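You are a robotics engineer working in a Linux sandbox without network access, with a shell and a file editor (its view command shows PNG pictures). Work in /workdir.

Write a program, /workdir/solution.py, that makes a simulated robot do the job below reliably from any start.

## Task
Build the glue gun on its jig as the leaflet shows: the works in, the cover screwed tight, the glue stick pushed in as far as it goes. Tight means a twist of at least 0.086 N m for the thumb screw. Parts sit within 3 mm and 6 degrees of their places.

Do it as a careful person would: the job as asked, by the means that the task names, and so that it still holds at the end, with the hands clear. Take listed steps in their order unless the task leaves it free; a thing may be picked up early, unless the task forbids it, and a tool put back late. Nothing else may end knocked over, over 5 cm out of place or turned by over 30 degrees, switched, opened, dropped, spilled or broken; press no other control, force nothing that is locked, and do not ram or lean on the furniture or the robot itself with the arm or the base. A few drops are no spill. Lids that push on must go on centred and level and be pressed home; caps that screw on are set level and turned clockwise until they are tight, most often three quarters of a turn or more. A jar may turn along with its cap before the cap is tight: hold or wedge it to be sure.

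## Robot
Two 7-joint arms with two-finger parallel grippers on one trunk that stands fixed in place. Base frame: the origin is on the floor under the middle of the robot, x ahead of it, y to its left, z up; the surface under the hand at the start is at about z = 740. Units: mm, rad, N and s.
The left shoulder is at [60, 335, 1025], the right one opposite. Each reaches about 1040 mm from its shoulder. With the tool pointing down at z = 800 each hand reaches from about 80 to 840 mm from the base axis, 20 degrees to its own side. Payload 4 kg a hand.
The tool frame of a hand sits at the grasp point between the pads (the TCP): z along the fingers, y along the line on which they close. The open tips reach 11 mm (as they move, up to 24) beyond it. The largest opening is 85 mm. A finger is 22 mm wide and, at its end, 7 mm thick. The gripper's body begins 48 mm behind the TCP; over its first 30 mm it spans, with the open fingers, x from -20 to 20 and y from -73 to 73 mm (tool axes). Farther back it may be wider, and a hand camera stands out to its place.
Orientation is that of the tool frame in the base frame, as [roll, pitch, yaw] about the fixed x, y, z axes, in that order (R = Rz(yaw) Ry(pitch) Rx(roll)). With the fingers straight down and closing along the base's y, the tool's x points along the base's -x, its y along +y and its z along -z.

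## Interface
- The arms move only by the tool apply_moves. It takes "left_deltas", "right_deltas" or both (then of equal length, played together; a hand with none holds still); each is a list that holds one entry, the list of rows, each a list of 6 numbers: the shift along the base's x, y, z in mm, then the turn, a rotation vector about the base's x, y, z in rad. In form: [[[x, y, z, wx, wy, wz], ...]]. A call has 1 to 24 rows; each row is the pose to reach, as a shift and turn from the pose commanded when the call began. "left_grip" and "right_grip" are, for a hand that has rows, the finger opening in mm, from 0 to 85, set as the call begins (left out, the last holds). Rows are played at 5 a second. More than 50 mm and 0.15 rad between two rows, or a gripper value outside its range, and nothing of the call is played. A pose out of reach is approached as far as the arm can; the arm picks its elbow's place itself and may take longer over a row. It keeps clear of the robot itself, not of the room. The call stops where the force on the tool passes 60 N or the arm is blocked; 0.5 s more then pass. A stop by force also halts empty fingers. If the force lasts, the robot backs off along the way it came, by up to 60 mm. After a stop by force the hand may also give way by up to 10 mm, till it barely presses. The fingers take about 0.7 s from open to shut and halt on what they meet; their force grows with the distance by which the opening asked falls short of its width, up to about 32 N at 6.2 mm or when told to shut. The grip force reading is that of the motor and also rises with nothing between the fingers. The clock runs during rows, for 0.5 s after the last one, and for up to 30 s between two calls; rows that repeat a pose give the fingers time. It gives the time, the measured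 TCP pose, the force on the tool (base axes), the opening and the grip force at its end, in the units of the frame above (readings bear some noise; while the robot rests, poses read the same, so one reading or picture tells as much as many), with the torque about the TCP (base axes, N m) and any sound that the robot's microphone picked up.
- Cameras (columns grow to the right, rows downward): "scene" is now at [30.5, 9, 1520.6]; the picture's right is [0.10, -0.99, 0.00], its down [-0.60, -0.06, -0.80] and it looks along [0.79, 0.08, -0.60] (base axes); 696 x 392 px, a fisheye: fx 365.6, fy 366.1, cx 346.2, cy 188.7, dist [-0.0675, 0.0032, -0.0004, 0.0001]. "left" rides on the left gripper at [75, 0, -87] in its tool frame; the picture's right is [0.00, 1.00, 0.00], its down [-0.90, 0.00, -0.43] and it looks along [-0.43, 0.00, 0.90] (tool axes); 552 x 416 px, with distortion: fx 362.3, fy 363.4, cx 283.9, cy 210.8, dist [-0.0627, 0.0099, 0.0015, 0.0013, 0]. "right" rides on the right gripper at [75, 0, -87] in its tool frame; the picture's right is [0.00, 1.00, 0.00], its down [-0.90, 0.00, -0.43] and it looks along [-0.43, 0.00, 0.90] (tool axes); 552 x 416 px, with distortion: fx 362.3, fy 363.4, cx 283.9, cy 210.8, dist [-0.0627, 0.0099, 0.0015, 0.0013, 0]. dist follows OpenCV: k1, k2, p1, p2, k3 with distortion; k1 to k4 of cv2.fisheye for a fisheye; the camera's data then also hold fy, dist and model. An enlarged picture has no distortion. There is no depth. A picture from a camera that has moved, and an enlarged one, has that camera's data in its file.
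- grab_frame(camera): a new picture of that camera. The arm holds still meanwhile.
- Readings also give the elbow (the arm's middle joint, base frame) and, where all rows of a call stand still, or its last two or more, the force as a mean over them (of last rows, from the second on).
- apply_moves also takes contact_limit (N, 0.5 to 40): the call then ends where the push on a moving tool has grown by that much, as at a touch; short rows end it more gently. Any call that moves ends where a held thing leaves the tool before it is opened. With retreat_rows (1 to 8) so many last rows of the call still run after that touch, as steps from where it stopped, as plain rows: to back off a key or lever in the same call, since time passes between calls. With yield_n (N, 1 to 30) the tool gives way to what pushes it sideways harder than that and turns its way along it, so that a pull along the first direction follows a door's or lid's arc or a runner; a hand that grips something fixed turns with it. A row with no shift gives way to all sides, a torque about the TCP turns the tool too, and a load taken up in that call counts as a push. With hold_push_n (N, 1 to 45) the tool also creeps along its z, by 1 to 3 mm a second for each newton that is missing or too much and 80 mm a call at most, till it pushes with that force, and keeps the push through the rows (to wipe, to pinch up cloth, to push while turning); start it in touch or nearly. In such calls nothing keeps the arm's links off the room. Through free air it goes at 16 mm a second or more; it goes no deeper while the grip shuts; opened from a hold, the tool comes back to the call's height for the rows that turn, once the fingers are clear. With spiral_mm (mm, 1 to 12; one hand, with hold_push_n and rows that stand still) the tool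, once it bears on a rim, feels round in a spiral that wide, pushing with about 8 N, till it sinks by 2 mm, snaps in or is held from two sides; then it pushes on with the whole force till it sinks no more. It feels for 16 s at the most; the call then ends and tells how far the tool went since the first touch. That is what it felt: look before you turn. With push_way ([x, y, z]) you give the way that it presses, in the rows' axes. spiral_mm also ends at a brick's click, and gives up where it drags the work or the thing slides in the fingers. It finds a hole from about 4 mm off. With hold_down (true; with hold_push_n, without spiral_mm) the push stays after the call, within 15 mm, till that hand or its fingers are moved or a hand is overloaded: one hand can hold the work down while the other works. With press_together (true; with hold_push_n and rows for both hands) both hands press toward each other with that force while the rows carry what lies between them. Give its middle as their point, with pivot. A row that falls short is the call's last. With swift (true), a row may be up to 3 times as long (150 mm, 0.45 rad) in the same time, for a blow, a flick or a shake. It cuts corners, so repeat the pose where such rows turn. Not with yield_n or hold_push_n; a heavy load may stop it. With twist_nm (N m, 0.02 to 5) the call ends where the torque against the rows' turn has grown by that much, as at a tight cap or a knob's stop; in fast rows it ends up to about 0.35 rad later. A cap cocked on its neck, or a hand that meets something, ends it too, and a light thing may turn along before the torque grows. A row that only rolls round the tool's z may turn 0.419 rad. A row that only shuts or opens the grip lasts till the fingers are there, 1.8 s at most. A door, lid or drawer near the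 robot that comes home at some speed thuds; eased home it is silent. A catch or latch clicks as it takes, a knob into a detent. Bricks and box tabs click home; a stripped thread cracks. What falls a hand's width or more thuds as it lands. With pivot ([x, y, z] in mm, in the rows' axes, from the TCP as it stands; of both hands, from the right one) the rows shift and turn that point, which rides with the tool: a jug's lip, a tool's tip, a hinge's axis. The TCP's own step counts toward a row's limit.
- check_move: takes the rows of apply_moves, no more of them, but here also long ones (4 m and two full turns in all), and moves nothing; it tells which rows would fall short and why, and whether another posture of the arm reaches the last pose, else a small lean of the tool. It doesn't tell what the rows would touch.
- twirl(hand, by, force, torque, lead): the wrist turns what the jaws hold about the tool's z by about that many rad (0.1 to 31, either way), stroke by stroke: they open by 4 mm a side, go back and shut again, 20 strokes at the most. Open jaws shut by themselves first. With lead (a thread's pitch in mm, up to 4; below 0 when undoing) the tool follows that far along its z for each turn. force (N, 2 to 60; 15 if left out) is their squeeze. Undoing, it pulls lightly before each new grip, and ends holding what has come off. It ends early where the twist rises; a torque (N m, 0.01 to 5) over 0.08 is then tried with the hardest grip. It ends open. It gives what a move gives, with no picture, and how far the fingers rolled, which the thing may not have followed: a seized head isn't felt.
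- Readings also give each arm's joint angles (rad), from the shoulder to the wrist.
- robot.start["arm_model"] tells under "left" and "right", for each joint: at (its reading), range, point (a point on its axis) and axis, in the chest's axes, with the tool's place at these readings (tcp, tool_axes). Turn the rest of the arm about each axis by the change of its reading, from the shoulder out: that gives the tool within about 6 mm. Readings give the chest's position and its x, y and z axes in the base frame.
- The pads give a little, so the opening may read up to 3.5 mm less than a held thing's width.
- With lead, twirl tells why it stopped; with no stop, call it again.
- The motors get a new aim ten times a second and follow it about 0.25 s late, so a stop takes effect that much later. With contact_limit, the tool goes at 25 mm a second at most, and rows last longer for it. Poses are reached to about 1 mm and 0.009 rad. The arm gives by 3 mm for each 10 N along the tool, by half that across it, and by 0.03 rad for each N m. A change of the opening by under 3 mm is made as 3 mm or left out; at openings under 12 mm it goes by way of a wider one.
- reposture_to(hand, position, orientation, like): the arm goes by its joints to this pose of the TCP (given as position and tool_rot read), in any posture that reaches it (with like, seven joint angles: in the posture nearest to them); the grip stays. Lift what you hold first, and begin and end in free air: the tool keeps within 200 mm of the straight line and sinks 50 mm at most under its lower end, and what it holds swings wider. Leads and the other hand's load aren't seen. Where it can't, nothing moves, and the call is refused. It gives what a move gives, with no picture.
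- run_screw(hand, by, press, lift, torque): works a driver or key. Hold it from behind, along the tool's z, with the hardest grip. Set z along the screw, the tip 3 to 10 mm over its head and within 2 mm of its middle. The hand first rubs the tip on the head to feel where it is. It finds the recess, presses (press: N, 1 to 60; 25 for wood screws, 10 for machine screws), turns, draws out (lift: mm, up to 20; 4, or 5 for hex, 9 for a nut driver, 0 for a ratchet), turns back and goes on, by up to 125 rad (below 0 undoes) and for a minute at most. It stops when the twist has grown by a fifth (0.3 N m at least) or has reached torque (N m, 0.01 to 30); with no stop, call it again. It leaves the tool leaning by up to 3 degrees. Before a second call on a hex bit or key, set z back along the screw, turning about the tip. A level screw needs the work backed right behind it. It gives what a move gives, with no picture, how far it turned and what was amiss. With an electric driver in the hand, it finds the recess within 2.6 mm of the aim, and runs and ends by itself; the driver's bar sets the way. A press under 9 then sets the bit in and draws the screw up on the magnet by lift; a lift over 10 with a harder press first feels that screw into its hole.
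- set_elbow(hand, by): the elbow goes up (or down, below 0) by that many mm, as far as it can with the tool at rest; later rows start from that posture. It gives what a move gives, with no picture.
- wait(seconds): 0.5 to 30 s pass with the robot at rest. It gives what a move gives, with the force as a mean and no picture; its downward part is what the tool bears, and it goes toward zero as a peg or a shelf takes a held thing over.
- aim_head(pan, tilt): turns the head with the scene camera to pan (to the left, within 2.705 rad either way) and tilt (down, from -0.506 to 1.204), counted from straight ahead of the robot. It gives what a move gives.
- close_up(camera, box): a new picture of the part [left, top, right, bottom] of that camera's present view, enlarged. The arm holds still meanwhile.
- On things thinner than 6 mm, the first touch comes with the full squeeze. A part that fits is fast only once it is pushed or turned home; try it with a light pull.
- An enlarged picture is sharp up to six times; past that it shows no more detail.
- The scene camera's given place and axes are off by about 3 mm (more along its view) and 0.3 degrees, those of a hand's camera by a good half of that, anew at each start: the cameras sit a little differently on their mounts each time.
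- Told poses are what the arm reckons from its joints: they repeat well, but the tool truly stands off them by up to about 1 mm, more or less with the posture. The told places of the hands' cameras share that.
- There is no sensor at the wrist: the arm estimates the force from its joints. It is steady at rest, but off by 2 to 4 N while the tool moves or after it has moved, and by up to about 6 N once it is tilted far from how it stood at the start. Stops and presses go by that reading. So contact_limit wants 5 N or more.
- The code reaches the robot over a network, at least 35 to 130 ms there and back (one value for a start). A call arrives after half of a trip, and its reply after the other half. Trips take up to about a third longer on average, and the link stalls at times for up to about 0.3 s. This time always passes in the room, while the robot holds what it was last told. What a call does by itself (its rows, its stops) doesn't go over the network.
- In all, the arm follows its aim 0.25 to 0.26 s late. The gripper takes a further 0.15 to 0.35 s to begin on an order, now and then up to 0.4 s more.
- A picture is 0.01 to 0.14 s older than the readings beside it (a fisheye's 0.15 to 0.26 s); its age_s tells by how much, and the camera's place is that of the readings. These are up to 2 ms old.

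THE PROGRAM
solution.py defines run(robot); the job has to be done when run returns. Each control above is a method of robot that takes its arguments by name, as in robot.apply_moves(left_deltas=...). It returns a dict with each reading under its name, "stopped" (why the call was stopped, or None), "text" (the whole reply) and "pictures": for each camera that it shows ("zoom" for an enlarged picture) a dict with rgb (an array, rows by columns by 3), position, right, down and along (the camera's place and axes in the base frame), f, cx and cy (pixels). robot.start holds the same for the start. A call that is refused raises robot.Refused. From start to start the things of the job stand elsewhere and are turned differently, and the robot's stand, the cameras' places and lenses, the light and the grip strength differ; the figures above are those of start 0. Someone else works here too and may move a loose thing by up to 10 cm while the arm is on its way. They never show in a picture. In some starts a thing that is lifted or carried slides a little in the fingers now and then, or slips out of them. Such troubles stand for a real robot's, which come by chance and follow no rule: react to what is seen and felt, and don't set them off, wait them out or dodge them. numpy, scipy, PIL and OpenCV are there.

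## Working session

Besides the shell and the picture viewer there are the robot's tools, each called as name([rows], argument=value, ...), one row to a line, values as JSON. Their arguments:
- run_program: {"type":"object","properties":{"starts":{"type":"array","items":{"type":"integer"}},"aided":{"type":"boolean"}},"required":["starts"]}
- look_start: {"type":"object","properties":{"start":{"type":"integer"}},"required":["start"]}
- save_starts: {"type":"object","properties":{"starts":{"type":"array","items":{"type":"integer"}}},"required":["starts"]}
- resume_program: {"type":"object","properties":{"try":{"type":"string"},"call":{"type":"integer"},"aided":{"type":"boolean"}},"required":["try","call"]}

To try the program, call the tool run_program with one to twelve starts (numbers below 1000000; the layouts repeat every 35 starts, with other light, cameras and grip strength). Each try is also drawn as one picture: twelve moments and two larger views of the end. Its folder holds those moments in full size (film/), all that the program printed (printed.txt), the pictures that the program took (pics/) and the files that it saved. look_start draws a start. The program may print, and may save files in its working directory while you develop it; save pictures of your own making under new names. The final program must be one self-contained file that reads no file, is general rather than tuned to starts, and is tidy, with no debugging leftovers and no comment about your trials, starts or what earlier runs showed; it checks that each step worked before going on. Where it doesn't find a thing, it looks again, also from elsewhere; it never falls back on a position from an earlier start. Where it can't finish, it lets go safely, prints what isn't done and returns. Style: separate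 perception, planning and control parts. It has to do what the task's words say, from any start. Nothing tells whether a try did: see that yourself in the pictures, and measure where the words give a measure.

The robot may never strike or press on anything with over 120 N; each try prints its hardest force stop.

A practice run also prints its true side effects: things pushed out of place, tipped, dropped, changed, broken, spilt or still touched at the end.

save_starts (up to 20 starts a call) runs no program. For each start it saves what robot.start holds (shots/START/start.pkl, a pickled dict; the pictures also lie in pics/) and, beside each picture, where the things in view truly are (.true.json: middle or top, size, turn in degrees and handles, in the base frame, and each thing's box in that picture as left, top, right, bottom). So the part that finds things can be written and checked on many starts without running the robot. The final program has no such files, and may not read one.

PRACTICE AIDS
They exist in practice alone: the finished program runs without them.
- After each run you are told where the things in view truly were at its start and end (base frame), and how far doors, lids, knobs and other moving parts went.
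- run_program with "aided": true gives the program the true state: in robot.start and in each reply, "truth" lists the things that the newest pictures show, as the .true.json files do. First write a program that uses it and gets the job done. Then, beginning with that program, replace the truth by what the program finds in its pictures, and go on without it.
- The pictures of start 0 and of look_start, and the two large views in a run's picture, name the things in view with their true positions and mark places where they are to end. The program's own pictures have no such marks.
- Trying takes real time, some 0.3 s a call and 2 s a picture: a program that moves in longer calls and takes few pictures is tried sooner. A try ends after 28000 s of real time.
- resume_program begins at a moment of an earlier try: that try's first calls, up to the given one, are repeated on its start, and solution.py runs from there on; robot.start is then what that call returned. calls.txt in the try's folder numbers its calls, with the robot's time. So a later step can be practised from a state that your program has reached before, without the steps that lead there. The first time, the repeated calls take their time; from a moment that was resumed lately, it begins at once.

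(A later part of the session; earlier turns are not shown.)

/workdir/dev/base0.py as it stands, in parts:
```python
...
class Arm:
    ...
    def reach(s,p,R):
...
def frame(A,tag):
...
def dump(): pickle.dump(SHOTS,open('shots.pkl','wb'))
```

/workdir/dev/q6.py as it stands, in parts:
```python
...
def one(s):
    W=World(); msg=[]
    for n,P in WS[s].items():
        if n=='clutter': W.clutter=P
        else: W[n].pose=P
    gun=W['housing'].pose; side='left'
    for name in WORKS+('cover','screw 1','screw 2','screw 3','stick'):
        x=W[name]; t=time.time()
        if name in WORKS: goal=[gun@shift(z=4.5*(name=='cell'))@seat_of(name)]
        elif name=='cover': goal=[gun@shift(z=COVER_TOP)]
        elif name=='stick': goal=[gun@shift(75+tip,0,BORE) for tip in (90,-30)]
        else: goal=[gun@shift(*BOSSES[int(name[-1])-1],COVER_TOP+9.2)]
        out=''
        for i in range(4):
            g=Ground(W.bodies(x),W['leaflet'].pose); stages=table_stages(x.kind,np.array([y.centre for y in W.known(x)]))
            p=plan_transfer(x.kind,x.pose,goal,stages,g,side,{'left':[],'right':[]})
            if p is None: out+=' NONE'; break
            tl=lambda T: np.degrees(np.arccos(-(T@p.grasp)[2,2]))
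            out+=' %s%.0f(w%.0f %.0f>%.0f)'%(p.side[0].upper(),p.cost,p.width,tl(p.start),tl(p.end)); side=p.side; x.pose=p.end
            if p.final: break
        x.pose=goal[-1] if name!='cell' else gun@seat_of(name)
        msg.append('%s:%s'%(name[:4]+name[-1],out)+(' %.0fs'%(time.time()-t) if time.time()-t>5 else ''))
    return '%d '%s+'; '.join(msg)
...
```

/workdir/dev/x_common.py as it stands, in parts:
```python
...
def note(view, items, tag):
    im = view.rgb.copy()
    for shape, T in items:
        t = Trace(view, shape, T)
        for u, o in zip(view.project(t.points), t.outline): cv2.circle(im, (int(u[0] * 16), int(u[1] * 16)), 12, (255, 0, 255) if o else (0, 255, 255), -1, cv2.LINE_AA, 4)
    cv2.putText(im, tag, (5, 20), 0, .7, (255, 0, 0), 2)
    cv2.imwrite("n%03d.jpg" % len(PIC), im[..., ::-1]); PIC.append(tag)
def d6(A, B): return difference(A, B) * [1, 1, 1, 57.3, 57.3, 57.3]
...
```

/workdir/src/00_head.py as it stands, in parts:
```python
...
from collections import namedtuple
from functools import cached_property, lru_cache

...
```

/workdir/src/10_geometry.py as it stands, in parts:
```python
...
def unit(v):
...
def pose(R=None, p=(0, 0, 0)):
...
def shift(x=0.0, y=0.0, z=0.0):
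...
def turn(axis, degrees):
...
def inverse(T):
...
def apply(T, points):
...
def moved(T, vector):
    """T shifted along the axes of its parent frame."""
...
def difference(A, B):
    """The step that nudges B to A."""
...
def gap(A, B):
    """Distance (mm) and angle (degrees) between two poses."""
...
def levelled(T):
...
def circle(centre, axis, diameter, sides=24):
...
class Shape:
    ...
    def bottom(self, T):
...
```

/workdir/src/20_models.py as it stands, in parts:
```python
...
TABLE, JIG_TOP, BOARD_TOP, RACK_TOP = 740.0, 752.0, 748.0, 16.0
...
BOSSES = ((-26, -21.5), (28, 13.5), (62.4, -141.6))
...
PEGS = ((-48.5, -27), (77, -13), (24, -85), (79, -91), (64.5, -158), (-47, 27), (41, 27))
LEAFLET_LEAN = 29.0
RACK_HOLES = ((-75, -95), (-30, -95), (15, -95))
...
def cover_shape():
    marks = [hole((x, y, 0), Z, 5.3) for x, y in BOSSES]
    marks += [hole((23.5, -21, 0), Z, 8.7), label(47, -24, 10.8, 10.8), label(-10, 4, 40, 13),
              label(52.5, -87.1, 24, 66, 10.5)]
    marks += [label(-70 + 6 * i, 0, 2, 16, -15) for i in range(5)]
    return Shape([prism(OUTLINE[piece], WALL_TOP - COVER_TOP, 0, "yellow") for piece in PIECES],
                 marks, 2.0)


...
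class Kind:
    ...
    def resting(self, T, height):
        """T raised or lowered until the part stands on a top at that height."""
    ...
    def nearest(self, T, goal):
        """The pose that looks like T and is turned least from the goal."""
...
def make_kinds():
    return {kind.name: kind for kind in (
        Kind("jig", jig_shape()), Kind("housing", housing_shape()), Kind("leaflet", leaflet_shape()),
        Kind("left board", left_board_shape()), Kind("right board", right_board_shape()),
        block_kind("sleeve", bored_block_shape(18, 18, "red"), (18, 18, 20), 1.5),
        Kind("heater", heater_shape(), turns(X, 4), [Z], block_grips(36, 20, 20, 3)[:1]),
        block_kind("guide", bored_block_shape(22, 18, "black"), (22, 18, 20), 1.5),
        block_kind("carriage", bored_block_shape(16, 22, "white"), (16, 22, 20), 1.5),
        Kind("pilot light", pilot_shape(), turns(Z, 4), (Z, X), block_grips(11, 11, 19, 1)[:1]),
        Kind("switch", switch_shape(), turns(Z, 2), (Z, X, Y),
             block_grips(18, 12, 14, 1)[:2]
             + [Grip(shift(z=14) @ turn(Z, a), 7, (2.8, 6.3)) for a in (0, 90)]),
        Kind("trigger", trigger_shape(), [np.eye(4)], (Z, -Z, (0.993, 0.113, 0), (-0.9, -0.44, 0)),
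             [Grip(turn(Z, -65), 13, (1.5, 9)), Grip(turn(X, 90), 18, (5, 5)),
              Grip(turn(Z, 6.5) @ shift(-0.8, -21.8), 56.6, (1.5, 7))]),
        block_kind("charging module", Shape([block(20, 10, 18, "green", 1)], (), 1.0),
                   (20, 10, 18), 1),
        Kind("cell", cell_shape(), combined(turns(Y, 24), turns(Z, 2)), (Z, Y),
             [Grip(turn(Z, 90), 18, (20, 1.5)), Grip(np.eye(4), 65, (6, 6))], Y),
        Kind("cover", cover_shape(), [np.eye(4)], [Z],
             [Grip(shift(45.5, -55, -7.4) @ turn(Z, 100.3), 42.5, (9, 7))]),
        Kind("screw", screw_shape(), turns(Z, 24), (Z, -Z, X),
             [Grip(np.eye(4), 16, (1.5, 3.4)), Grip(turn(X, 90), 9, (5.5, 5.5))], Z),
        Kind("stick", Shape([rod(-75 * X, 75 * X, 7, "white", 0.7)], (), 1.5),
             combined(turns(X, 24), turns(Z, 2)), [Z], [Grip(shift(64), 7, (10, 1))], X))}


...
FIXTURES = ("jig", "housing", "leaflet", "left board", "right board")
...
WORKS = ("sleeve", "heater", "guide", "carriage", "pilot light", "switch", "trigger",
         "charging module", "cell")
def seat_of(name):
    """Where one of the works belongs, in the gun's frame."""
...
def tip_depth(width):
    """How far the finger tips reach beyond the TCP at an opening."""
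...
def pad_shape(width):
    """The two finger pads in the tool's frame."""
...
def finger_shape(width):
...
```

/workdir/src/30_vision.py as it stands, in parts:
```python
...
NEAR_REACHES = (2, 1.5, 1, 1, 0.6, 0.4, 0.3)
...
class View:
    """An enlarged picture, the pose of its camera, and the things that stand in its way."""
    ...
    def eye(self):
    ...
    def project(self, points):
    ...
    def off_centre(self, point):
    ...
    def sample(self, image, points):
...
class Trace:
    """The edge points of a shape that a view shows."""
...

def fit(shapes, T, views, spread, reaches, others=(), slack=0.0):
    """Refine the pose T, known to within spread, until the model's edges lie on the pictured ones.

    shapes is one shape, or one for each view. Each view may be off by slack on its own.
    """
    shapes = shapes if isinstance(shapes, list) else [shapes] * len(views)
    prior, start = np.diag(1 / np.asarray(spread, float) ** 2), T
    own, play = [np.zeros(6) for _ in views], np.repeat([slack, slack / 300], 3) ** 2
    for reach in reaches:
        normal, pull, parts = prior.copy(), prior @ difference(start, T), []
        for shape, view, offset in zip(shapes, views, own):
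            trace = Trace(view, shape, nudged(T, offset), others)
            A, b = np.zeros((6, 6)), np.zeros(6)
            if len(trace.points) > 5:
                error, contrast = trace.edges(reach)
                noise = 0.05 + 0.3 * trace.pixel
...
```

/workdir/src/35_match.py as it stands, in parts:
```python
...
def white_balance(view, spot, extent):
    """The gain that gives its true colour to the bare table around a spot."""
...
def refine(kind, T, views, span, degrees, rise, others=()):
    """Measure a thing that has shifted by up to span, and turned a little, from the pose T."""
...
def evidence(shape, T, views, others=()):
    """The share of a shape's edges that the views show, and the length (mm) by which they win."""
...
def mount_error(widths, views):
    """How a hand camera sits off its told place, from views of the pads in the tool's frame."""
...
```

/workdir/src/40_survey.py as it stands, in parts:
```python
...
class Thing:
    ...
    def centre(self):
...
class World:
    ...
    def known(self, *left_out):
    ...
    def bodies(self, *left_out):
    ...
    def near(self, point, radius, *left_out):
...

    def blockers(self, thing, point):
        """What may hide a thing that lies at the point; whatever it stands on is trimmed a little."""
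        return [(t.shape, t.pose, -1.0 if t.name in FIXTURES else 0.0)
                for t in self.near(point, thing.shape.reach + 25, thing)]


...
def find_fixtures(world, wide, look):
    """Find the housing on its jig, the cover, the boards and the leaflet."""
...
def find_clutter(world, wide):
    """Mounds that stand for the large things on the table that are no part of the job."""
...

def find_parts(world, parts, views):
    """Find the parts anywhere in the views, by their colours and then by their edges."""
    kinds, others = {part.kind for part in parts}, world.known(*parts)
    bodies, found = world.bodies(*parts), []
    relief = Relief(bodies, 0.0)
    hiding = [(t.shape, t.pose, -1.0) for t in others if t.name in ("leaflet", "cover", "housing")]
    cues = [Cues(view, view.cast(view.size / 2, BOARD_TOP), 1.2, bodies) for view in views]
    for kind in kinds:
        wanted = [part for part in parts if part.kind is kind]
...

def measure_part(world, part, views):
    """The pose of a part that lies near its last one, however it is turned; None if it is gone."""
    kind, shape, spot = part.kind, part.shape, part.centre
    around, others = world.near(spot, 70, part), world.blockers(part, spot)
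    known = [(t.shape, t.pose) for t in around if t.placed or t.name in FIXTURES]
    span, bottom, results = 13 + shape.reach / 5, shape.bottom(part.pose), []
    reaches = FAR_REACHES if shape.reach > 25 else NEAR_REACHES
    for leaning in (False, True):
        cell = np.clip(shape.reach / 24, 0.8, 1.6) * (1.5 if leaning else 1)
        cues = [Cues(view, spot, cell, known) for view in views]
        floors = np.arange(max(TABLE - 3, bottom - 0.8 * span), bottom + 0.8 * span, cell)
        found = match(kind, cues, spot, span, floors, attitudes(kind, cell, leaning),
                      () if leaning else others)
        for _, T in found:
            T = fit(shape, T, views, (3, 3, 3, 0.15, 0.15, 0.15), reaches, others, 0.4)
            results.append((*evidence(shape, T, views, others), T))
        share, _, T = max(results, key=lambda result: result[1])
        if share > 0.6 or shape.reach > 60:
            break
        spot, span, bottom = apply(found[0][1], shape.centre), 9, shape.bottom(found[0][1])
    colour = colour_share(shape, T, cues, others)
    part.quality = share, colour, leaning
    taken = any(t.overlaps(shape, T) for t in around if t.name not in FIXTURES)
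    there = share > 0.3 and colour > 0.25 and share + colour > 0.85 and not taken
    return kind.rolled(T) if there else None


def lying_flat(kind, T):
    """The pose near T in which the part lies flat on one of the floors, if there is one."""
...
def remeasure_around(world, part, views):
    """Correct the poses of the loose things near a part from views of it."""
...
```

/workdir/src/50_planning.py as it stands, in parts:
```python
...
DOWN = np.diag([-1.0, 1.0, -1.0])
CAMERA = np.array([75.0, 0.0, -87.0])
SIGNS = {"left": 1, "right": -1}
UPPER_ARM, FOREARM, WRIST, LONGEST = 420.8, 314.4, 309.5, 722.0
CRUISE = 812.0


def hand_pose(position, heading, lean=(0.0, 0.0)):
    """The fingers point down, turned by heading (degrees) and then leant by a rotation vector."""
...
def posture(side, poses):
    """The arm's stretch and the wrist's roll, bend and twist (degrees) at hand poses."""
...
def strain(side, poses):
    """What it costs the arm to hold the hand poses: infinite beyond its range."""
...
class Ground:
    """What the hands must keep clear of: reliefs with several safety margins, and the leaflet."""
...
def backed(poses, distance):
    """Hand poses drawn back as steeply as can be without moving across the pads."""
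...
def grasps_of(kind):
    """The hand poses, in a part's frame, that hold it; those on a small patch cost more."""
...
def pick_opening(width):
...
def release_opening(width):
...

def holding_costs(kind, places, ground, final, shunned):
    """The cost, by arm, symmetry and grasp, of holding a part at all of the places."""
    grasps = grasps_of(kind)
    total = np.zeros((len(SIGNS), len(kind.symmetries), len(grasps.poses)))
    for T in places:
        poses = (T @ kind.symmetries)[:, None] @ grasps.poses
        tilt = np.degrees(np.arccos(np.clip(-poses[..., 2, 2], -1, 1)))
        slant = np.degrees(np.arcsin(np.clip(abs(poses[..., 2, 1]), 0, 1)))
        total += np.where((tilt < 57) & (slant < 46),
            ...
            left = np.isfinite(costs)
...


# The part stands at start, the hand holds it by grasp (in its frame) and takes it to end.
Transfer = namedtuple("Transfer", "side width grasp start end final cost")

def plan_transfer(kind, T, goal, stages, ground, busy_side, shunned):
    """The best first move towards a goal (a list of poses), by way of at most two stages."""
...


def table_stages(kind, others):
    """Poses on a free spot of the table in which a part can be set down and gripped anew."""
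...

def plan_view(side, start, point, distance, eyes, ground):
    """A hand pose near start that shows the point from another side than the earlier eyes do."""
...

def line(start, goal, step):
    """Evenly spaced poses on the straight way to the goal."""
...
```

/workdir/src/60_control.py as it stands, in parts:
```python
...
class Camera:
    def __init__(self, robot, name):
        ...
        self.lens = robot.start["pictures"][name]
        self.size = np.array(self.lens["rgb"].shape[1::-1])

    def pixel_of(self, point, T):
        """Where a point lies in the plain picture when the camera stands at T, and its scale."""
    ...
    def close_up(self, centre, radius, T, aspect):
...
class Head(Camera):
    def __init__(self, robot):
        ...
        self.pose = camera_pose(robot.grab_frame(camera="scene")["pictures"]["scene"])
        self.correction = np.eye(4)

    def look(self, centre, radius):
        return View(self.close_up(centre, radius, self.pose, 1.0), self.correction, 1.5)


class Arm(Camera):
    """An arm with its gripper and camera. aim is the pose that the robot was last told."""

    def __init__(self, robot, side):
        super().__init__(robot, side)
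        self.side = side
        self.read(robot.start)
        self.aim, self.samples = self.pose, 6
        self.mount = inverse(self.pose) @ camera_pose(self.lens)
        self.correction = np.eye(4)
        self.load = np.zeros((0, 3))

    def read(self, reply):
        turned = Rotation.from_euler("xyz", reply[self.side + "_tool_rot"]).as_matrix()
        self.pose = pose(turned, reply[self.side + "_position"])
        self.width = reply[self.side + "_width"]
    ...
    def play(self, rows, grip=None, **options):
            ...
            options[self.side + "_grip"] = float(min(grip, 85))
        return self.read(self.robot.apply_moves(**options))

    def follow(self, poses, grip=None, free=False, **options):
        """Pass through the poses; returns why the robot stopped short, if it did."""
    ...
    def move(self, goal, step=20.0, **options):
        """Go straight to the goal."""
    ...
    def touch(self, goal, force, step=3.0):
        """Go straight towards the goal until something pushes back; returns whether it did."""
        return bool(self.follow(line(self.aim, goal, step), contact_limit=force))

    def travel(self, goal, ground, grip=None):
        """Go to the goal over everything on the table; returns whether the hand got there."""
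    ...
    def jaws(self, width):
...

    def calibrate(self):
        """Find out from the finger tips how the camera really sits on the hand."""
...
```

```bash
cd /workdir
python - <<'E'
p='/workdir/src/50_planning.py'; s=open(p).read()
a=s.index("# The part stands at start"); b=s.index("def plan_view(")
s=s[:a]+'''# A place is a list of poses that a held part must reach, and the thing that they are tied to.
Place = namedtuple("Place", "poses anchor")
# The part lies at start; the hand holds it by grasp (in its frame) and takes it to end.
Transfer = namedtuple("Transfer", "side width grasp start end anchor final cost")


def plan_transfer(kind, T, goal, stages, ground, busy_side, shunned):
    """The first move on the best way to a goal, which may lead over stages for a new grip."""
    grasps, detour = grasps_of(kind), 9.0
    take = holding_costs(kind, [T], ground, False, shunned)
    first = take.min(1) + grasps.costs + np.array([[1.0 * (side != busy_side)] for side in SIGNS])
    places, tables, onward = [goal], [holding_costs(kind, goal.poses, ground, True, shunned)], [0.0]
    if (first + tables[0].min(1)).min() > 1.6 * detour:
        places += stages
        tables += [holding_costs(kind, stage.poses, ground, False, shunned) for stage in stages]
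        held = np.array([table.min(1) for table in tables])
        steps = np.array([(held + grasps.costs + row).min((1, 2)) for row in held]) + detour
        onward = np.r_[0, np.full(len(stages), np.inf)]
        for _ in range(4):
            onward = np.minimum(onward, (steps + onward).min(1))
    totals = np.array([first + table.min(1) + rest for table, rest in zip(tables, onward)])
    if not np.isfinite(totals.min()):
        return None
    end, arm, g = np.unravel_index(totals.argmin(), totals.shape)
    return Transfer(list(SIGNS)[arm], grasps.widths[g], grasps.poses[g],
                    T @ kind.symmetries[take[arm, :, g].argmin()],
                    places[end].poses[0] @ kind.symmetries[tables[end][arm, :, g].argmin()],
                    places[end].anchor, end == 0, totals.min())


def free_spot(world, part):
    """A bare spot of the table that both hands reach."""
    spots = np.array(list(itertools.product((350, 390, 430), range(-200, 201, 50), [TABLE])))
    taken = np.vstack([apply(T, shape.points) for shape, T in world.bodies(part)])
    room = np.linalg.norm(spots[:, None, :2] - taken[:, :2], axis=2).min(1)
    aside = np.linalg.norm(spots[:, :2] - (430, 0), axis=1)
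    return spots[np.argmax(np.minimum(room, 60 + part.shape.reach) - 0.2 * aside)]


def stages_for(world, part):
    """Places at which a part can be set down and gripped anew."""
    kind, spot, poses = part.kind, free_spot(world, part), []
    for rest, yaw in itertools.product(kind.rests, range(0, 360, 45)):
        T = shift(*spot) @ turn(Z, yaw) @ rest @ shift(*-kind.shape.centre)
        T = kind.resting(T, TABLE)
        if kind.shape.base(T) < TABLE + 3 and all(gap(kind.nearest(T, P), P)[1] > 5 for P in poses):
            poses.append(T)
    stages = [Place([T], None) for T in poses]
    if kind.name == "screw":
        board = world["right board"]
        holes = [board.pose @ shift(x, y, RACK_TOP + 4.5) for x, y in RACK_HOLES]
        stages += [Place([T], board) for T in holes if not world.near(T[:3, 3] + 8 * Z, 12, board)]
    return stages


def plan_press(point, ground, busy_side):
    """The arm and the hand pose with which the shut finger tips reach a point from above."""
    pads = pad_shape(0).corners
    options = []
    for side in SIGNS:
        poses = []
        for heading, tilt in itertools.product(range(0, 360, 10), (0, 12, -12, 24, -24)):
            T = hand_pose((0, 0, 0), heading) @ turn(Y, tilt)
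            tips = apply(T, pads)
            poses.append(moved(T, point - tips[tips[:, 2] < tips[:, 2].min() + 0.01].mean(0)))
        poses = np.array(poses)
        cost = strain(side, poses) + ground.cramp(poses, 0, 0) + 40 * (1 + poses[:, 2, 2])
        options.append((cost.min() + 2 * (side != busy_side), side, poses[cost.argmin()]))
    return min(options, key=lambda option: option[0])[1:]


# The hand turns a screw about its upright axis through sweep degrees, beginning at the pose first.
Strokes = namedtuple("Strokes", "side first sweep tilt")


def plan_strokes(point, ground, busy_side):
    """The best way to turn the head of the screw that sits in the cover at a point."""
    pads, step, best, most = pad_shape(16).corners, 5, None, 0.0
    for side, tilt in itertools.product(SIGNS, (0, 10, -10, 19, -19, 28, -28, 36, -36)):
        T = hand_pose((0, 0, 0), 0) @ turn(Y, tilt)
        T = moved(T, -apply(T, (-4 * np.sign(tilt), 0, tip_depth(16) - 5)))
        T = moved(T, Z * (2 - apply(T, pads)[:, 2].min()))
        poses = np.array([shift(*point) @ turn(Z, -angle) @ T for angle in range(0, 360, step)])
        cost = np.tile(strain(side, poses) + np.where(ground.cramp(poses, 16, 25) < 12, 0, np.inf), 2)
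        for count in range(7, 36):
            worst = sliding_window_view(cost, count).max(1)
            sweep = step * (count - 1)
            merit = (sweep / (sweep + 90) * (1 if tilt else 1.5)
                     / (1 + worst.min() / 8 + abs(tilt) / 100 + 0.1 * (side != busy_side)))
            if merit > most:
                best, most = Strokes(side, poses[worst.argmin() % len(poses)], sweep, tilt), merit
    return best


'''+s[b:]
s=s.replace("    total = np.zeros((len(SIGNS), len(kind.symmetries), len(grasps.poses)))","    total = np.zeros((len(SIGNS), len(kind.symmetries), len(grasps.poses)), np.float32)")
s=s.replace("def holding_costs(kind, places, ground, final, shunned):","def holding_costs(kind, stations, ground, final, shunned):").replace("at all of the places.","at all of the stations.").replace("    for T in places:\n","    for T in stations:\n")
s=s.replace('''CRUISE = 812.0
''','''CRUISE = 812.0
''')
open(p,'w').write(s)

p='/workdir/src/30_vision.py'; s=open(p).read()
s=s.replace("def fit(shapes, T, views, spread, reaches, others=(), slack=0.0):","def fit(shapes, T, views, spread, reaches, others=(), slack=0.0, axes=np.eye(3)):")
s=s.replace('''    shapes is one shape, or one for each view. Each view may be off by slack on its own.
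''','''    shapes is one shape, or one for each view. Each view may be off by slack on its own.
    spread holds three shifts and three turns, along and about the axes.
''')
s=s.replace("    prior, start = np.diag(1 / np.asarray(spread, float) ** 2), T\n","    root = np.kron(np.eye(2), axes) / spread\n    prior, start = root @ root.T, T\n")
open(p,'w').write(s)

p='/workdir/src/40_survey.py'; s=open(p).read()
s=s.replace('''    def blockers(self, thing, point):''','''    def move(self, thing, T):
        """Note a new pose of a thing; the housing and what is fitted to it move as one."""
        change = T @ inverse(thing.pose)
        together = [t for t in self.known() if t.placed]
        for t in together if thing.placed else [thing]:
            t.pose = change @ t.pose

    def blockers(self, thing, point):''')
s+='''

def measure_held(part, hand, view):
    """The pose of a part that the hand holds; it may have slid between the pads."""
    shape, pads = part.shape, apply(hand, (0, 0, tip_depth(0) - 6))
    lever = max(shape.reach / 20, 1)

    def attempt(T, spread):
        T = fit(shape, T, [view], spread, NEAR_REACHES, axes=hand[:3, :3])
        return *evidence(shape, T, [view]), T

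    loose = (3, 0.8, 3, 0.02 / lever, 0.15 / lever, 0.03)
    firm = attempt(part.pose, (0.8, 0.8, 0.4, 0.02 / lever, 0.03 / lever, 0.03))
    slid = [attempt(firm[2], loose)]
    if slid[0][0] < 0.55:
        upright = unit(np.cross(hand[:3, 1], pads - view.eye))
        for distance, angle in itertools.product((-9, -6, -3, 0, 3, 6, 9), (-18, 0, 18)):
            swung = shift(*pads) @ turn(hand[:3, 1], angle / lever) @ shift(*-pads) @ part.pose
            slid.append(attempt(moved(swung, distance * upright), loose))
    slid = max(slid, key=lambda result: result[1])
    part.quality = firm[:2], slid[:2]
    return slid[2] if slid[0] > 0.4 and slid[1] > 1.2 * firm[1] + 4 else firm[2]


def remeasure_anchor(world, anchor, point, views):
    """Correct the pose of the housing, the cover or a board from views of the place at a point."""
    others = [(t.shape, t.pose, 0.5) for t in world.near(point, 110, anchor)
              if t.name not in FIXTURES and t.shape.bottom(t.pose) > anchor.shape.bottom(anchor.pose)]
    T = fit(anchor.shape, anchor.pose, views, (1, 1, 0.3, 0.001, 0.001, 0.01), NEAR_REACHES, others,
            0.4 * (len(views) - 1))
    if evidence(anchor.shape, T, views, others)[0] < 0.55:
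        found = refine(anchor.kind, anchor.pose, views, 4, 1, 0.3, others)
        T = max(T, found, key=lambda P: evidence(anchor.shape, P, views, others)[1])
    anchor.quality = evidence(anchor.shape, T, views, others)
    if anchor.quality[0] > 0.3:
        world.move(anchor, moved(levelled(T), Z * (anchor.pose[2, 3] - T[2, 3])))


def knurl_phase(view, top):
    """How the 18 lobes of a screw's head stand, as a complex number; top is its upper middle."""
    angle = np.linspace(0, 2 * np.pi, 360, endpoint=False)
    ring = np.c_[np.cos(angle), np.sin(angle), 0 * angle]
    points = np.array([top + radius * ring - depth * Z
                       for radius, depth in ((7.2, 0), (7.6, 0.4), (7.9, 1), (7.9, 3), (7.9, 5))])
    tone = np.log(view.sample(view.light, points) + 0.01)
    tone -= gaussian_filter1d(tone, 12, axis=1, mode="wrap")
    return np.einsum("rac,a->rc", tone, np.exp(18j * angle)).ravel() / len(angle)
'''
open(p,'w').write(s)

p='/workdir/src/60_control.py'; s=open(p).read()
s=s.replace('''        self.size = np.array(self.lens["rgb"].shape[1::-1])
''','''        self.size = np.array(self.lens["rgb"].shape[1::-1])
        self.correction, self.gain = np.eye(4), np.ones(3)
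''')
s=s.replace('''        self.correction = np.eye(4)

    def look(self, centre, radius):
        return View(self.close_up(centre, radius, self.pose, 1.0), self.correction, 1.5)
''','''        spot = np.array([400, 0, TABLE])
        self.gain = white_balance(self.look(spot, 400), spot, (50, 300))

    def look(self, centre, radius):
        return View(self.close_up(centre, radius, self.pose, 1.0), self.correction, self.gain)
''')
s=s.replace('''        self.correction = np.eye(4)
        self.load = np.zeros((0, 3))
''','''        self.home = hand_pose((380, 430 * SIGNS[side], 1040), 65 * SIGNS[side])
        self.load = np.zeros((0, 3))
        self.height_errors = [0.5]
''')
a=s.index("    def look(self, centre, radius):\n        picture")
s=s[:a]+'''    def look(self, centre, radius):
        picture = self.close_up(centre, radius, self.pose @ self.mount, self.size[0] / self.size[1])
        view = View(picture, self.pose @ self.correction @ inverse(self.pose), self.gain)
        view.blockers = [(finger_shape(round(self.width)), self.pose, 0.5)]
        return view

    def calibrate(self):
        """Learn the camera's colour cast and its true place; returns how well that went."""
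        spot = np.r_[self.pose[:2, 3], TABLE]
        self.gain = self.gain * white_balance(self.look(spot, 80), spot, (50, 50))
        self.correction, views, widths = np.eye(4), [], []
        for width in (44, 22):
            widths.append(self.jaws(width))
            view = self.look(apply(self.pose, 12 * Z), width / 2 + 8)
            view.pose, view.blockers = inverse(self.pose) @ view.pose, []
            views.append(view)
        self.correction, share = mount_error(widths, views)
        return share
'''
open(p,'w').write(s)
E
cat > src/70_job.py <<'E'


# ======================================================================================
# The job: looking
# ======================================================================================


class Stuck(Exception):
    """A step that cannot be done."""


class Bench:
    """The robot at its table: brings arms out and home, and looks for things."""

    def __init__(self, robot):
        self.robot, self.world = robot, World()
        self.arms = {side: Arm(robot, side) for side in SIGNS}
        self.arm, self.head = self.arms["left"], None

    def ground(self, *left_out):
        return Ground(self.world.bodies(*left_out), self.world["leaflet"].pose)

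    def park(self, *arms):
        for arm in arms:
            if gap(arm.pose, arm.home)[0] > 10:
                arm.travel(arm.home, self.ground())

    def use(self, side):
        """The arm of a side, with the other one out of its way."""
        self.arm = self.arms[side]
        self.park(*(arm for arm in self.arms.values() if arm is not self.arm))
        return self.arm

    def prepare(self):
        """Calibrate the cameras and find everything."""
        self.park(*self.arms.values())
        for arm in self.arms.values():
            for aside in (0, 120, 240):
                if aside:
                    arm.travel(moved(arm.home, -aside * SIGNS[arm.side] * Y), self.ground())
                if arm.calibrate() > 0.55:
                    break
            self.park(arm)
        self.head, housing = Head(self.robot), self.world["housing"]
        self.find_large_things()
        rough = housing.pose
        housing.pose = refine(housing.kind, rough, self.views_of(housing.centre, 230, 115), 13, 1.5, 0.3)
        housing.pose = moved(levelled(housing.pose), Z * (JIG_TOP - housing.pose[2, 3]))
        housing.placed = True
        self.head.correction = shift(*apply(housing.pose, housing.shape.centre) - apply(rough, housing.shape.centre))
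        for thing in self.world.known(housing):
            thing.pose = self.head.correction @ thing.pose
        self.world["jig"].pose = housing.pose
        self.survey(False)

    def find_large_things(self):
        world = self.world
        things = [world[name] for name in ("housing", "cover", "right board", "left board", "leaflet")]
        for thing in things:
            thing.pose = thing.pose if thing.placed else None
        world.clutter = []
        for middle, radius in (((620, 0), 560), ((680, 150), 420), ((680, -150), 420)):
            wide = self.head.look(np.r_[middle, JIG_TOP], radius)
            find_fixtures(world, wide, self.head.look)
            world.clutter = world.clutter or find_clutter(world, wide)
            if all(thing.pose is not None for thing in things):
                return
        missing = [thing.name for thing in things if thing.pose is None]
        if missing != ["cover"]:
            raise Stuck("found no " + ", no ".join(missing))

    def survey(self, large_too=True):
        """Find all loose things anew with the head camera."""
        world = self.world
        self.park(*self.arms.values())
        missing = [t for t in world.things.values() if not t.placed and t.name not in (*FIXTURES, "cover")]
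        for part in missing:
            part.pose = None
        if large_too:
            self.find_large_things()
        middle = apply(world["jig"].pose, JIG_MIDDLE)
        for x in (-40, -290, 150):
            if missing:
                views = [self.head.look(middle + (x, y, 0), 160) for y in range(-450, 451, 150)]
                missing = find_parts(world, missing, views)

    def scan(self, part):
        """Search the table for a part with the hand cameras."""
        middle = apply(self.world["jig"].pose, JIG_MIDDLE)
        for y, x in itertools.product((0, 180, 360, -180, -360), (50, -130)):
            if not find_parts(self.world, [part], self.views_of(middle + (x, y, 0), 290, 150, 1)):
                return

    def views_of(self, point, distance, radius, count=2):
        """Pictures of a point that one hand takes from different sides."""
        ground = self.ground()
        costs = {side: plan_view(side, arm.aim, point, distance, [], ground)[1] + 2 * (arm is not self.arm)
                 for side, arm in self.arms.items()}
        arm, views, eyes = self.use(min(costs, key=costs.get)), [], []
        for _ in range(count + 2):
            goal, cost = plan_view(arm.side, arm.aim, point, distance, eyes, ground)
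            if len(views) < count and np.isfinite(cost):
                eyes.append(apply(goal, CAMERA))
                arm.travel(goal, ground, 85)
                view = arm.look(point, radius)
                view.pose = moved(view.pose, Z * np.median(arm.height_errors))
                views += [view] * bool(view.off_centre(point) < 0.3)
        if not views:
            raise Stuck("no hand can look at the place")
        return views

    def inspect(self, part):
        """Measure a part and what lies around it from near by; returns whether it is there."""
        world, large = self.world, part.shape.reach > 60
        views = self.views_of(part.centre, *((230, 115) if large else (180, 55)))
        T = measure_part(world, part, views)
        if T is None:
            return False
        flat = lying_flat(part.kind, T)
        part.pose = T if flat is None else flat
        if flat is not None:
            errors = self.arm.height_errors
            errors.append(np.median(errors) + part.centre[2] - apply(T, part.shape.centre)[2])
        remeasure_around(world, part, views)
        anchor = world["cover" if world["cover"].placed else "housing"]
        if part.name != "cover" and anchor in world.near(part.centre, 40):
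            remeasure_anchor(world, anchor, part.centre, views)
        return True

    def locate(self, part):
        """Measure a part where it was last seen, or else search for it."""
        for attempt in range(6):
            if part.pose is None:
                self.survey()
            if part.pose is None:
                self.scan(part)
            if part.pose is None:
                part.misses = []
            elif self.inspect(part):
                part.misses = []
                return
            else:
                part.misses += [part.centre] * bool(attempt)
                part.pose = None
        raise Stuck(f"the {part.name} is nowhere to be seen")


# ======================================================================================
# The job: handling
# ======================================================================================

HOVER = 30.0


class Handler:
    """Picks parts up, puts them in or down, and works on them."""

    def __init__(self, bench):
        self.bench, self.world = bench, bench.world
        self.part = self.in_hand = self.width = None

    @property
    def arm(self):
        return self.bench.arm

    def pick(self, part, transfer):
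        """Grip a part and lift it; returns whether it came along."""
        arm, opening = self.bench.use(transfer.side), pick_opening(transfer.width)
        T, others = transfer.start, self.world.blockers(part, part.centre)
        above = moved(backed(T @ transfer.grasp, 12), 23 * Z)
        if not arm.travel(above, self.bench.ground(), opening):
            return False
        view = arm.look(apply(T @ transfer.grasp, 15 * Z), min(25 + part.shape.reach, 90))
        T = fit(part.shape, T, [view], (1, 1, 0.3, 0.01, 0.01, 1 / part.shape.reach), NEAR_REACHES, others)
        part.quality = evidence(part.shape, T, [view], others), gap(T, transfer.start)
        if evidence(part.shape, T, [view], others)[0] < 0.3:
            return False
        hand = T @ transfer.grasp
        arm.follow(line(arm.aim, backed(hand, 12), 5) + line(backed(hand, 12), hand, 3), contact_limit=9)
        x, _, z = apply(inverse(hand), arm.pose[:3, 3])
        if np.hypot(x, z) < 2.5 and abs(arm.jaws(0) - transfer.width) < 2.5:
            self.part, self.width = part, transfer.width
            self.note_grip(shift(-x, 0, -z) @ inverse(transfer.grasp))
            arm.move(moved(arm.aim, 25 * Z), 8)
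            if self.holds():
                return True
        self.release(opening)
        return False

    def note_grip(self, in_hand):
        self.in_hand, self.arm.load = in_hand, apply(in_hand, self.part.shape.corners)

    def holds(self):
        """Whether the part is still between the fingers; if so, its pose is brought up to date."""
        there = abs(self.arm.width - self.width) < 3
        if there:
            self.part.pose = self.arm.pose @ self.in_hand
        return there

    def release(self, opening):
        arm = self.arm
        arm.jaws(opening)
        self.part, arm.load = None, np.zeros((0, 3))
        arm.move(backed(arm.aim, 12), 6)
        arm.move(moved(arm.aim, 25 * Z), 12)

    def hand_for(self, T):
        """The hand pose that brings the held part to T."""
        return T @ inverse(self.in_hand)

    def carry(self, T):
        """Take the held part to T; returns whether it got there."""
        return self.arm.travel(self.hand_for(T), self.bench.ground(self.part)) and self.holds()

    def sight(self, anchor, point, radius):
        """Measure the held part, and the thing that it goes into, in the same picture."""
        view = self.arm.look(point, radius)
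        self.part.pose = measure_held(self.part, self.arm.pose, view)
        self.note_grip(inverse(self.arm.pose) @ self.part.pose)
        if anchor:
            remeasure_anchor(self.world, anchor, point, [view])

    def can_reach(self, T):
        hand = self.hand_for(T)[None]
        cramp = self.bench.ground(self.part).cramp(moved(hand, Z), self.width, self.width + 2)
        return np.isfinite(cramp + strain(self.arm.side, moved(hand, 20 * Z) @ shift(z=-8))).all()

    def lower(self, T, beyond):
        """Lower the held part until it touches or is beyond T; returns how far above T it is."""
        arm, hand = self.arm, self.hand_for(T)
        arm.touch(pose(arm.aim[:3, :3], np.r_[arm.aim[:2, 3], hand[2, 3] - beyond]), 9)
        return arm.pose[2, 3] - hand[2, 3]

    def wiggle(self, size, degrees, pivot):
        """Feel around with the part barely pressed down, so that it can drop in."""
        arm = self.arm
        base = moved(arm.aim, Z * (arm.pose[2, 3] - arm.aim[2, 3] - 0.5))
        offsets = [shift(*pivot) @ turn(Z, degrees * k) @ shift(*-pivot) for k in (0, 0.5, -0.5, 1, -1)]
        offsets += [shift(*point) for point in circle((0, 0, 0), Z, 2 * size, 8)] + [np.eye(4)]
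        arm.follow([offset @ base for offset in offsets for _ in range(2)])

    def put(self, transfer):
        """Put the held part where the transfer ends, feeling for the way in."""
        arm, part, anchor = self.arm, self.part, transfer.anchor
        tie = inverse(anchor.pose) @ transfer.end if anchor else None
        enough = {"screw": 6.5, "cover": 0.9}.get(part.kind.name, 1.8)
        goal = transfer.end
        for attempt in range(3):
            if not self.carry(moved(goal, HOVER * Z)):
                break
            point = apply(self.hand_for(goal), 15 * Z) + 0.6 * HOVER * Z
            self.sight(anchor, point, min(30 + part.shape.reach, 90))
            goal = anchor.pose @ tie if anchor else goal
            if not self.can_reach(goal):
                break
            arm.move(moved(self.hand_for(goal), (HOVER - 4) * Z))
            height = self.lower(goal, 2 if anchor else 0.5)
            for size in (1.0, 1.6):
                if anchor and height > enough and self.holds():
                    pivot = apply(goal, (*BOSSES[0], 0) if part.name == "cover" else (0, 0, 0))
                    self.wiggle(size, size * min(2.5, 140 / part.shape.reach), pivot)
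                    height = self.lower(goal, 2)
            if not self.holds():
                break
            if height <= enough or not anchor or attempt == 2 and height < 8:
                return self.release(release_opening(self.width))
            arm.move(moved(arm.aim, 12 * Z), 6)
        self.lay_down()

    def lay_down(self):
        """Set whatever the hand holds down on a free spot, as it is turned."""
        arm, part = self.arm, self.part
        if self.holds():
            T = part.kind.resting(moved(part.pose, free_spot(self.world, part) - part.centre), TABLE)
            if self.carry(moved(T, HOVER * Z)):
                self.lower(T, 8)
        if not self.holds():
            part.pose = None
        self.release(self.width + 15)

    def press(self, part, point):
        """Push a part down into its seat with the shut fingers, until they are at the point."""
        side, hand = plan_press(point, self.bench.ground(part), self.arm.side)
        arm = self.bench.use(side)
        if arm.travel(moved(hand, HOVER * Z), self.bench.ground(), 0):
            arm.touch(moved(hand, -2 * Z), 9)
            for depth in (4, 7, 10, 12):
                stopped = arm.move(moved(hand, -depth * Z), 2)
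                if stopped or arm.pose[2, 3] < hand[2, 3] + 0.3 or arm.force[2] > 47:
                    break
            arm.move(moved(hand, HOVER * Z), 6)


# ======================================================================================
# The job: its steps
# ======================================================================================


class Job:
    def __init__(self, robot):
        self.bench = Bench(robot)
        self.world, self.hands = self.bench.world, Handler(self.bench)

    @property
    def gun(self):
        return self.world["housing"].pose

    def error(self, part, place):
        """The shift and the turn (degrees) by which a part is off a place in the gun's frame."""
        goal = self.gun @ place
        T = part.kind.nearest(part.pose, goal)
        return T[:3, 3] - goal[:3, 3], gap(T, goal)[1]

    def bring(self, part, places, done, put=None):
        """Move a part towards places in the gun's frame, again and again until done() is true."""
        bench, shunned = self.bench, {side: [] for side in SIGNS}
        anchor = self.world["cover" if self.world["cover"].placed else "housing"]
        for _ in range(12):
            bench.locate(part)
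            if done():
                part.placed = True
                return
            goal = Place([self.gun @ place for place in places], anchor)
            transfer = plan_transfer(part.kind, part.pose, goal, stages_for(self.world, part),
                                     bench.ground(part), bench.arm.side, shunned)
            if transfer is None:
                continue
            if not self.hands.pick(part, transfer):
                shunned[transfer.side].append(transfer.start @ transfer.grasp)
            elif transfer.final and put:
                put(transfer)
            else:
                self.hands.put(transfer)
        raise Stuck(f"the {part.name} does not get to its place")

    def fit_work(self, name):
        part, seat = self.world[name], seat_of(name)

        def seated():
            for _ in range(3):
                offset, angle = self.error(part, seat)
                if np.linalg.norm(offset[:2]) > 2.2 or angle > 10 or offset[2] > 7:
                    return False
                if offset[2] < 1.5 and angle < (2 if name == "cell" else 4.5):
                    return True
                if name != "cell":
                    return False
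                along = np.clip(600 * part.kind.nearest(part.pose, self.gun @ seat)[2, 1], -22, 22)
                self.hands.press(part, apply(self.gun @ seat, (0, along, 9)))
                self.bench.locate(part)
            return False

        self.bring(part, [shift(z=4.5 * (name == "cell")) @ seat], seated)

    def steps(self):
        yield "the survey of the table", self.bench.prepare
        for name in WORKS:
            yield "the " + name, partial(self.fit_work, name)

    def run(self):
        steps = list(self.steps())
        try:
            while steps:
                steps[0][1]()
                steps.pop(0)
        except (Stuck, self.bench.robot.Refused) as reason:
            print(f"Stopped: {reason}. Not done:", ", ".join(name for name, _ in steps))
            if self.hands.part:
                self.hands.lay_down()
        self.bench.park(*self.bench.arms.values())


def run(robot):
    Job(robot).run()
E
sed -i 's/from functools import cached_property, lru_cache/from functools import cached_property, lru_cache, partial/' src/00_head.py
sed -i 's/^LEAFLET_LEAN = 29.0/JIG_MIDDLE, LEAFLET_LEAN = (-8, -62, 0), 29.0/' src/20_models.py
cat > dev/dbg.py <<'E'


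# ---- development hooks ----
import time, pickle, traceback, resource
np.set_printoptions(precision=1, suppress=True, linewidth=200)
cv2.setNumThreads(1)
LOG = open("log.txt", "w"); CLOCK = [0.0, 0]; PICS = []; VIEWS = []; JOB = []; T0 = time.time()
def d6(A, B): return difference(A, B) * [1, 1, 1, 57.3, 57.3, 57.3]
def fmt(x):
    if isinstance(x, (tuple, list)): return "(" + " ".join(map(fmt, x)) + ")"
    return "%.2f" % x if isinstance(x, (float, np.floating)) else str(x)
def log(*a): print("%4d c%d" % tuple(CLOCK), *map(fmt, a), file=LOG, flush=True)
def note(view, items, tag):
    im = (np.clip(view.light * 1.3, 0, 1) ** (1 / 2.2) * 255).astype(np.uint8)
    for shape, T in items:
        t = Trace(view, shape, T)
        for u, o in zip(view.project(t.points), t.outline): cv2.circle(im, (int(u[0] * 16), int(u[1] * 16)), 12, (255, 0, 255) if o else (0, 255, 255), -1, cv2.LINE_AA, 4)
    cv2.putText(im, "%d %s" % (len(PICS), tag), (5, 20), 0, .7, (255, 0, 0), 2); cv2.imwrite("n%03d.jpg" % len(PICS), im[..., ::-1]); PICS.append(tag); return "n%d" % (len(PICS) - 1)
def hook(owner, name):
    def deco(f):
        orig = owner[name] if isinstance(owner, dict) else getattr(owner, name)
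        g = lambda *a, **k: f(orig, *a, **k)
        if isinstance(owner, dict): owner[name] = g
        else: setattr(owner, name, g)
    return deco
class Spy:
    def __init__(self, robot): self._r = robot
    def __getattr__(self, n):
        f = getattr(self._r, n)
        if not callable(f) or n == "Refused": return f
        def g(**k):
            CLOCK[1] += 1; r = f(**k); CLOCK[0] = r.get("time", CLOCK[0])
            extra = [l for l in r["text"].split("\n") if l and not l.startswith(("left", "right", "time", "chest", "head", "stopped")) and n == "apply_moves"]
            if r.get("stopped") and "contact_limit" not in k or any("sound" in l or "heard" in l for l in extra): log("   !", n, str(r.get("stopped"))[:110], [l[:110] for l in extra])
            return r
        return g
G = globals()
def ingun(T): return inverse(JOB[0].gun) @ T
@hook(G, "measure_part")
def _(f, w, p, views):
    before = p.centre; T = f(w, p, views); P = p.pose if T is None else T
    log("  measure", p.name, T is not None, p.quality, "at", apply(P, p.shape.centre), "moved", apply(P, p.shape.centre) - before, "up", P[2, :3].round(2).tolist(), [note(v, [(p.shape, P)], p.name) for v in views]); return T
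@hook(G, "measure_held")
def _(f, p, hand, view):
    T = f(p, hand, view); d = d6(inverse(hand) @ T, inverse(hand) @ p.pose); log("  held", p.quality, d, note(view, [(p.shape, T)], "held " + p.name)); return T
@hook(G, "remeasure_anchor")
def _(f, w, a, point, views):
    P = a.pose; f(w, a, point, views); log("  anchor", a.name, a.quality, d6(a.pose, P)[[0, 1, 5]], note(views[0], [(a.shape, a.pose)], "anchor") if a.quality[0] < .5 else "")
@hook(G, "find_parts")
def _(f, w, parts, views):
    m = f(w, parts, views); log("find_parts", [(p.name, int(p.score), p.centre.round()) for p in parts if p not in m], "MISSING" if m else "", [p.name for p in m]); return m
@hook(G, "plan_transfer")
def _(f, kind, *a):
    t = time.process_time(); p = f(kind, *a); tl = lambda T: int(np.degrees(np.arccos(min(1, -(T @ p.grasp)[2, 2]))))
    log(" plan", kind.name, p and (p.side, p.width, "final" if p.final else "stage", p.cost, tl(p.start), tl(p.end)), "%.1fs" % (time.process_time() - t)); return p
@hook(Handler, "pick")
def _(f, s, part, tr):
    part.quality = None; r = f(s, part, tr); log(" pick" if r else " PICK FAILED", part.quality, "width", s.arm.width); return r
@hook(Handler, "lower")
def _(f, s, T, b):
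    h = f(s, T, b); log("  lower", h, "xy", d6(s.arm.pose, s.hand_for(T))[[0, 1, 3, 4, 5]], "F", s.arm.force); return h
@hook(Handler, "lay_down")
def _(f, s): log(" LAY DOWN", s.arm.width); return f(s)
@hook(Handler, "press")
def _(f, s, *a): f(s, *a); log(" press done")
@hook(Job, "error")
def _(f, s, p, place):
    e = f(s, p, place)
    if np.linalg.norm(e[0]) < 25: log("  error", p.name, e)
    return e
@hook(Arm, "travel")
def _(f, s, goal, *a):
    r = f(s, goal, *a)
    if not r: log("  TRAVEL SHORT", s.side, d6(s.pose, goal), "goal", goal[:3, 3], np.array(posture(s.side, goal)), "roll", s.roll)
    return r
@hook(Arm, "calibrate")
def _(f, s): r = f(s); log("calibrate", s.side, r, d6(s.correction, np.eye(4)), s.gain); return r
@hook(Job, "steps")
def _(f, s):
    for name, step in f(s):
        def g(name=name, step=step):
            log("==", name); step()
            pickle.dump(({n: (t.pose, t.placed) for n, t in s.world.things.items()}, s.world.clutter and [sh.solids[0].corners for sh, _ in s.world.clutter], {k: (a.correction, a.gain, a.height_errors, a.aim) for k, a in s.bench.arms.items()}, (s.bench.head.correction, s.bench.head.gain), s.bench.arm.side), open("state%d.pkl" % CLOCK[1], "wb")); log("== done", name)
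        yield name, g
def run(robot):
    job = Job(Spy(robot)); JOB.append(job)
    try: job.run()
    except Exception: print(traceback.format_exc()[-700:]); log(traceback.format_exc())
    print("t %d calls %d real %d cpu %d MB %d" % (*CLOCK, time.time() - T0, time.process_time(), resource.getrusage(0).ru_maxrss / 1024))
E
dev/build.sh dev/dbg.py && python - <<'E'
import re
s=open('/workdir/dev/q6.py').read()
s=s.replace("stages=table_stages(x.kind,np.array([y.centre for y in W.known(x)]))","stages=stages_for(W,x)").replace("x.pose,goal,stages","x.pose,Place(goal,None),stages").replace("for name in WORKS+('cover','screw 1','screw 2','screw 3','stick'):","for n in WORKS: W[n].pose=gun@seat_of(n)\n    for name in ('cover','screw 1','screw 2','screw 3'):").replace("range(4)","range(5)")
s=s.replace("        msg.append(","        if name[:5]=='screw': st=plan_strokes(apply(goal[0],-9.2*Z),Ground(W.bodies(x),W['leaflet'].pose),side); out+=' [%s %d %d]'%(st.side[0],st.sweep,st.tilt) if st else ' [NONE]'\n        msg.append(").replace("-(T@p.grasp)[2,2])","min(1,-(T@p.grasp)[2,2]))")
open('/workdir/dev/q7.py','w').write(s)
E
OMP_NUM_THREADS=1 timeout 400 python dev/q7.py 2>&1 | tail -13
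```

```text
2061 solution.py
0 cover: R3(w42 0>0); scre1: R31(w9 0>0) R18(w16 55>35) [r 120 19] 9s; scre2: R5(w16 10>10) [r 115 19]; scre3: R31(w16 7>0) L19(w16 55>35) [l 170 0] 10s
15 cover: R3(w42 0>0); scre1: R18(w16 55>35) [r 170 0] 5s; scre2: NONE [r 170 0]; scre3: NONE [r 170 0]
19 cover: R3(w42 5>5); scre1: R31(w16 0>0) R19(w16 55>35) [r 170 0] 7s; scre2: R4(w16 5>5) [r 170 0]; scre3: R4(w16 0>0) [r 170 0]
36 cover: R3(w42 5>5); scre1: R30(w16 0>0) R18(w16 55>35) [r 170 0] 9s; scre2: R19(w16 55>35) [r 170 0]; scre3: R4(w16 0>0) [r 170 0]
39 cover: R3(w42 0>0); scre1: R26(w16 40>50) [r 170 0]; scre2: R34(w16 5>5) L20(w16 55>35) [r 170 0] 8s; scre3: R5(w16 0>0) [r 170 0]
40 cover: R3(w42 0>0); scre1: R31(w9 5>5) L20(w16 55>35) [l 170 0] 8s; scre2: L31(w9 5>5) L19(w16 55>35) [r 170 0] 8s; scre3: R5(w16 0>0) [r 170 0]
42 cover: R3(w42 5>5); scre1: R31(w9 5>5) L20(w16 55>35) [l 170 0] 8s; scre2: L5(w16 15>15) [r 170 0]; scre3: R31(w16 0>0) L19(w16 55>35) [l 170 0] 10s
43 cover: R3(w42 10>10); scre1: R31(w16 0>0) R19(w16 55>35) [l 135 10] 8s; scre2: R31(w9 10>5) R19(w16 55>35) [r 90 19] 8s; scre3: R31(w16 55>35) [r 170 0]
44 cover: R3(w42 10>10); scre1: R30(w16 0>0) R18(w16 55>35) [r 170 0] 10s; scre2: R37(w16 6>0) R19(w16 55>35) [r 170 0] 10s; scre3: R31(w9 10>5) L19(w16 55>35) [l 170 0] 10s
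48 cover: R3(w42 10>10); scre1: R23(w16 40>50) [r 170 0]; scre2: R31(w9 5>5) L20(w16 55>35) [r 170 0] 8s; scre3: L4(w16 5>5) [l 170 0]
49 cover: R3(w42 10>10); scre1: L20(w16 55>35) [l 170 0]; scre2: L5(w16 9>15) [l 90 19]; scre3: L31(w9 9>5) L18(w16 55>35) [l 170 0] 9s
57 cover: R3(w42 0>0); scre1: R19(w16 55>35) [r 120 19]; scre2: R5(w16 7>10) [r 110 19]; scre3: R3(w16 0>0) [r 170 0]
```

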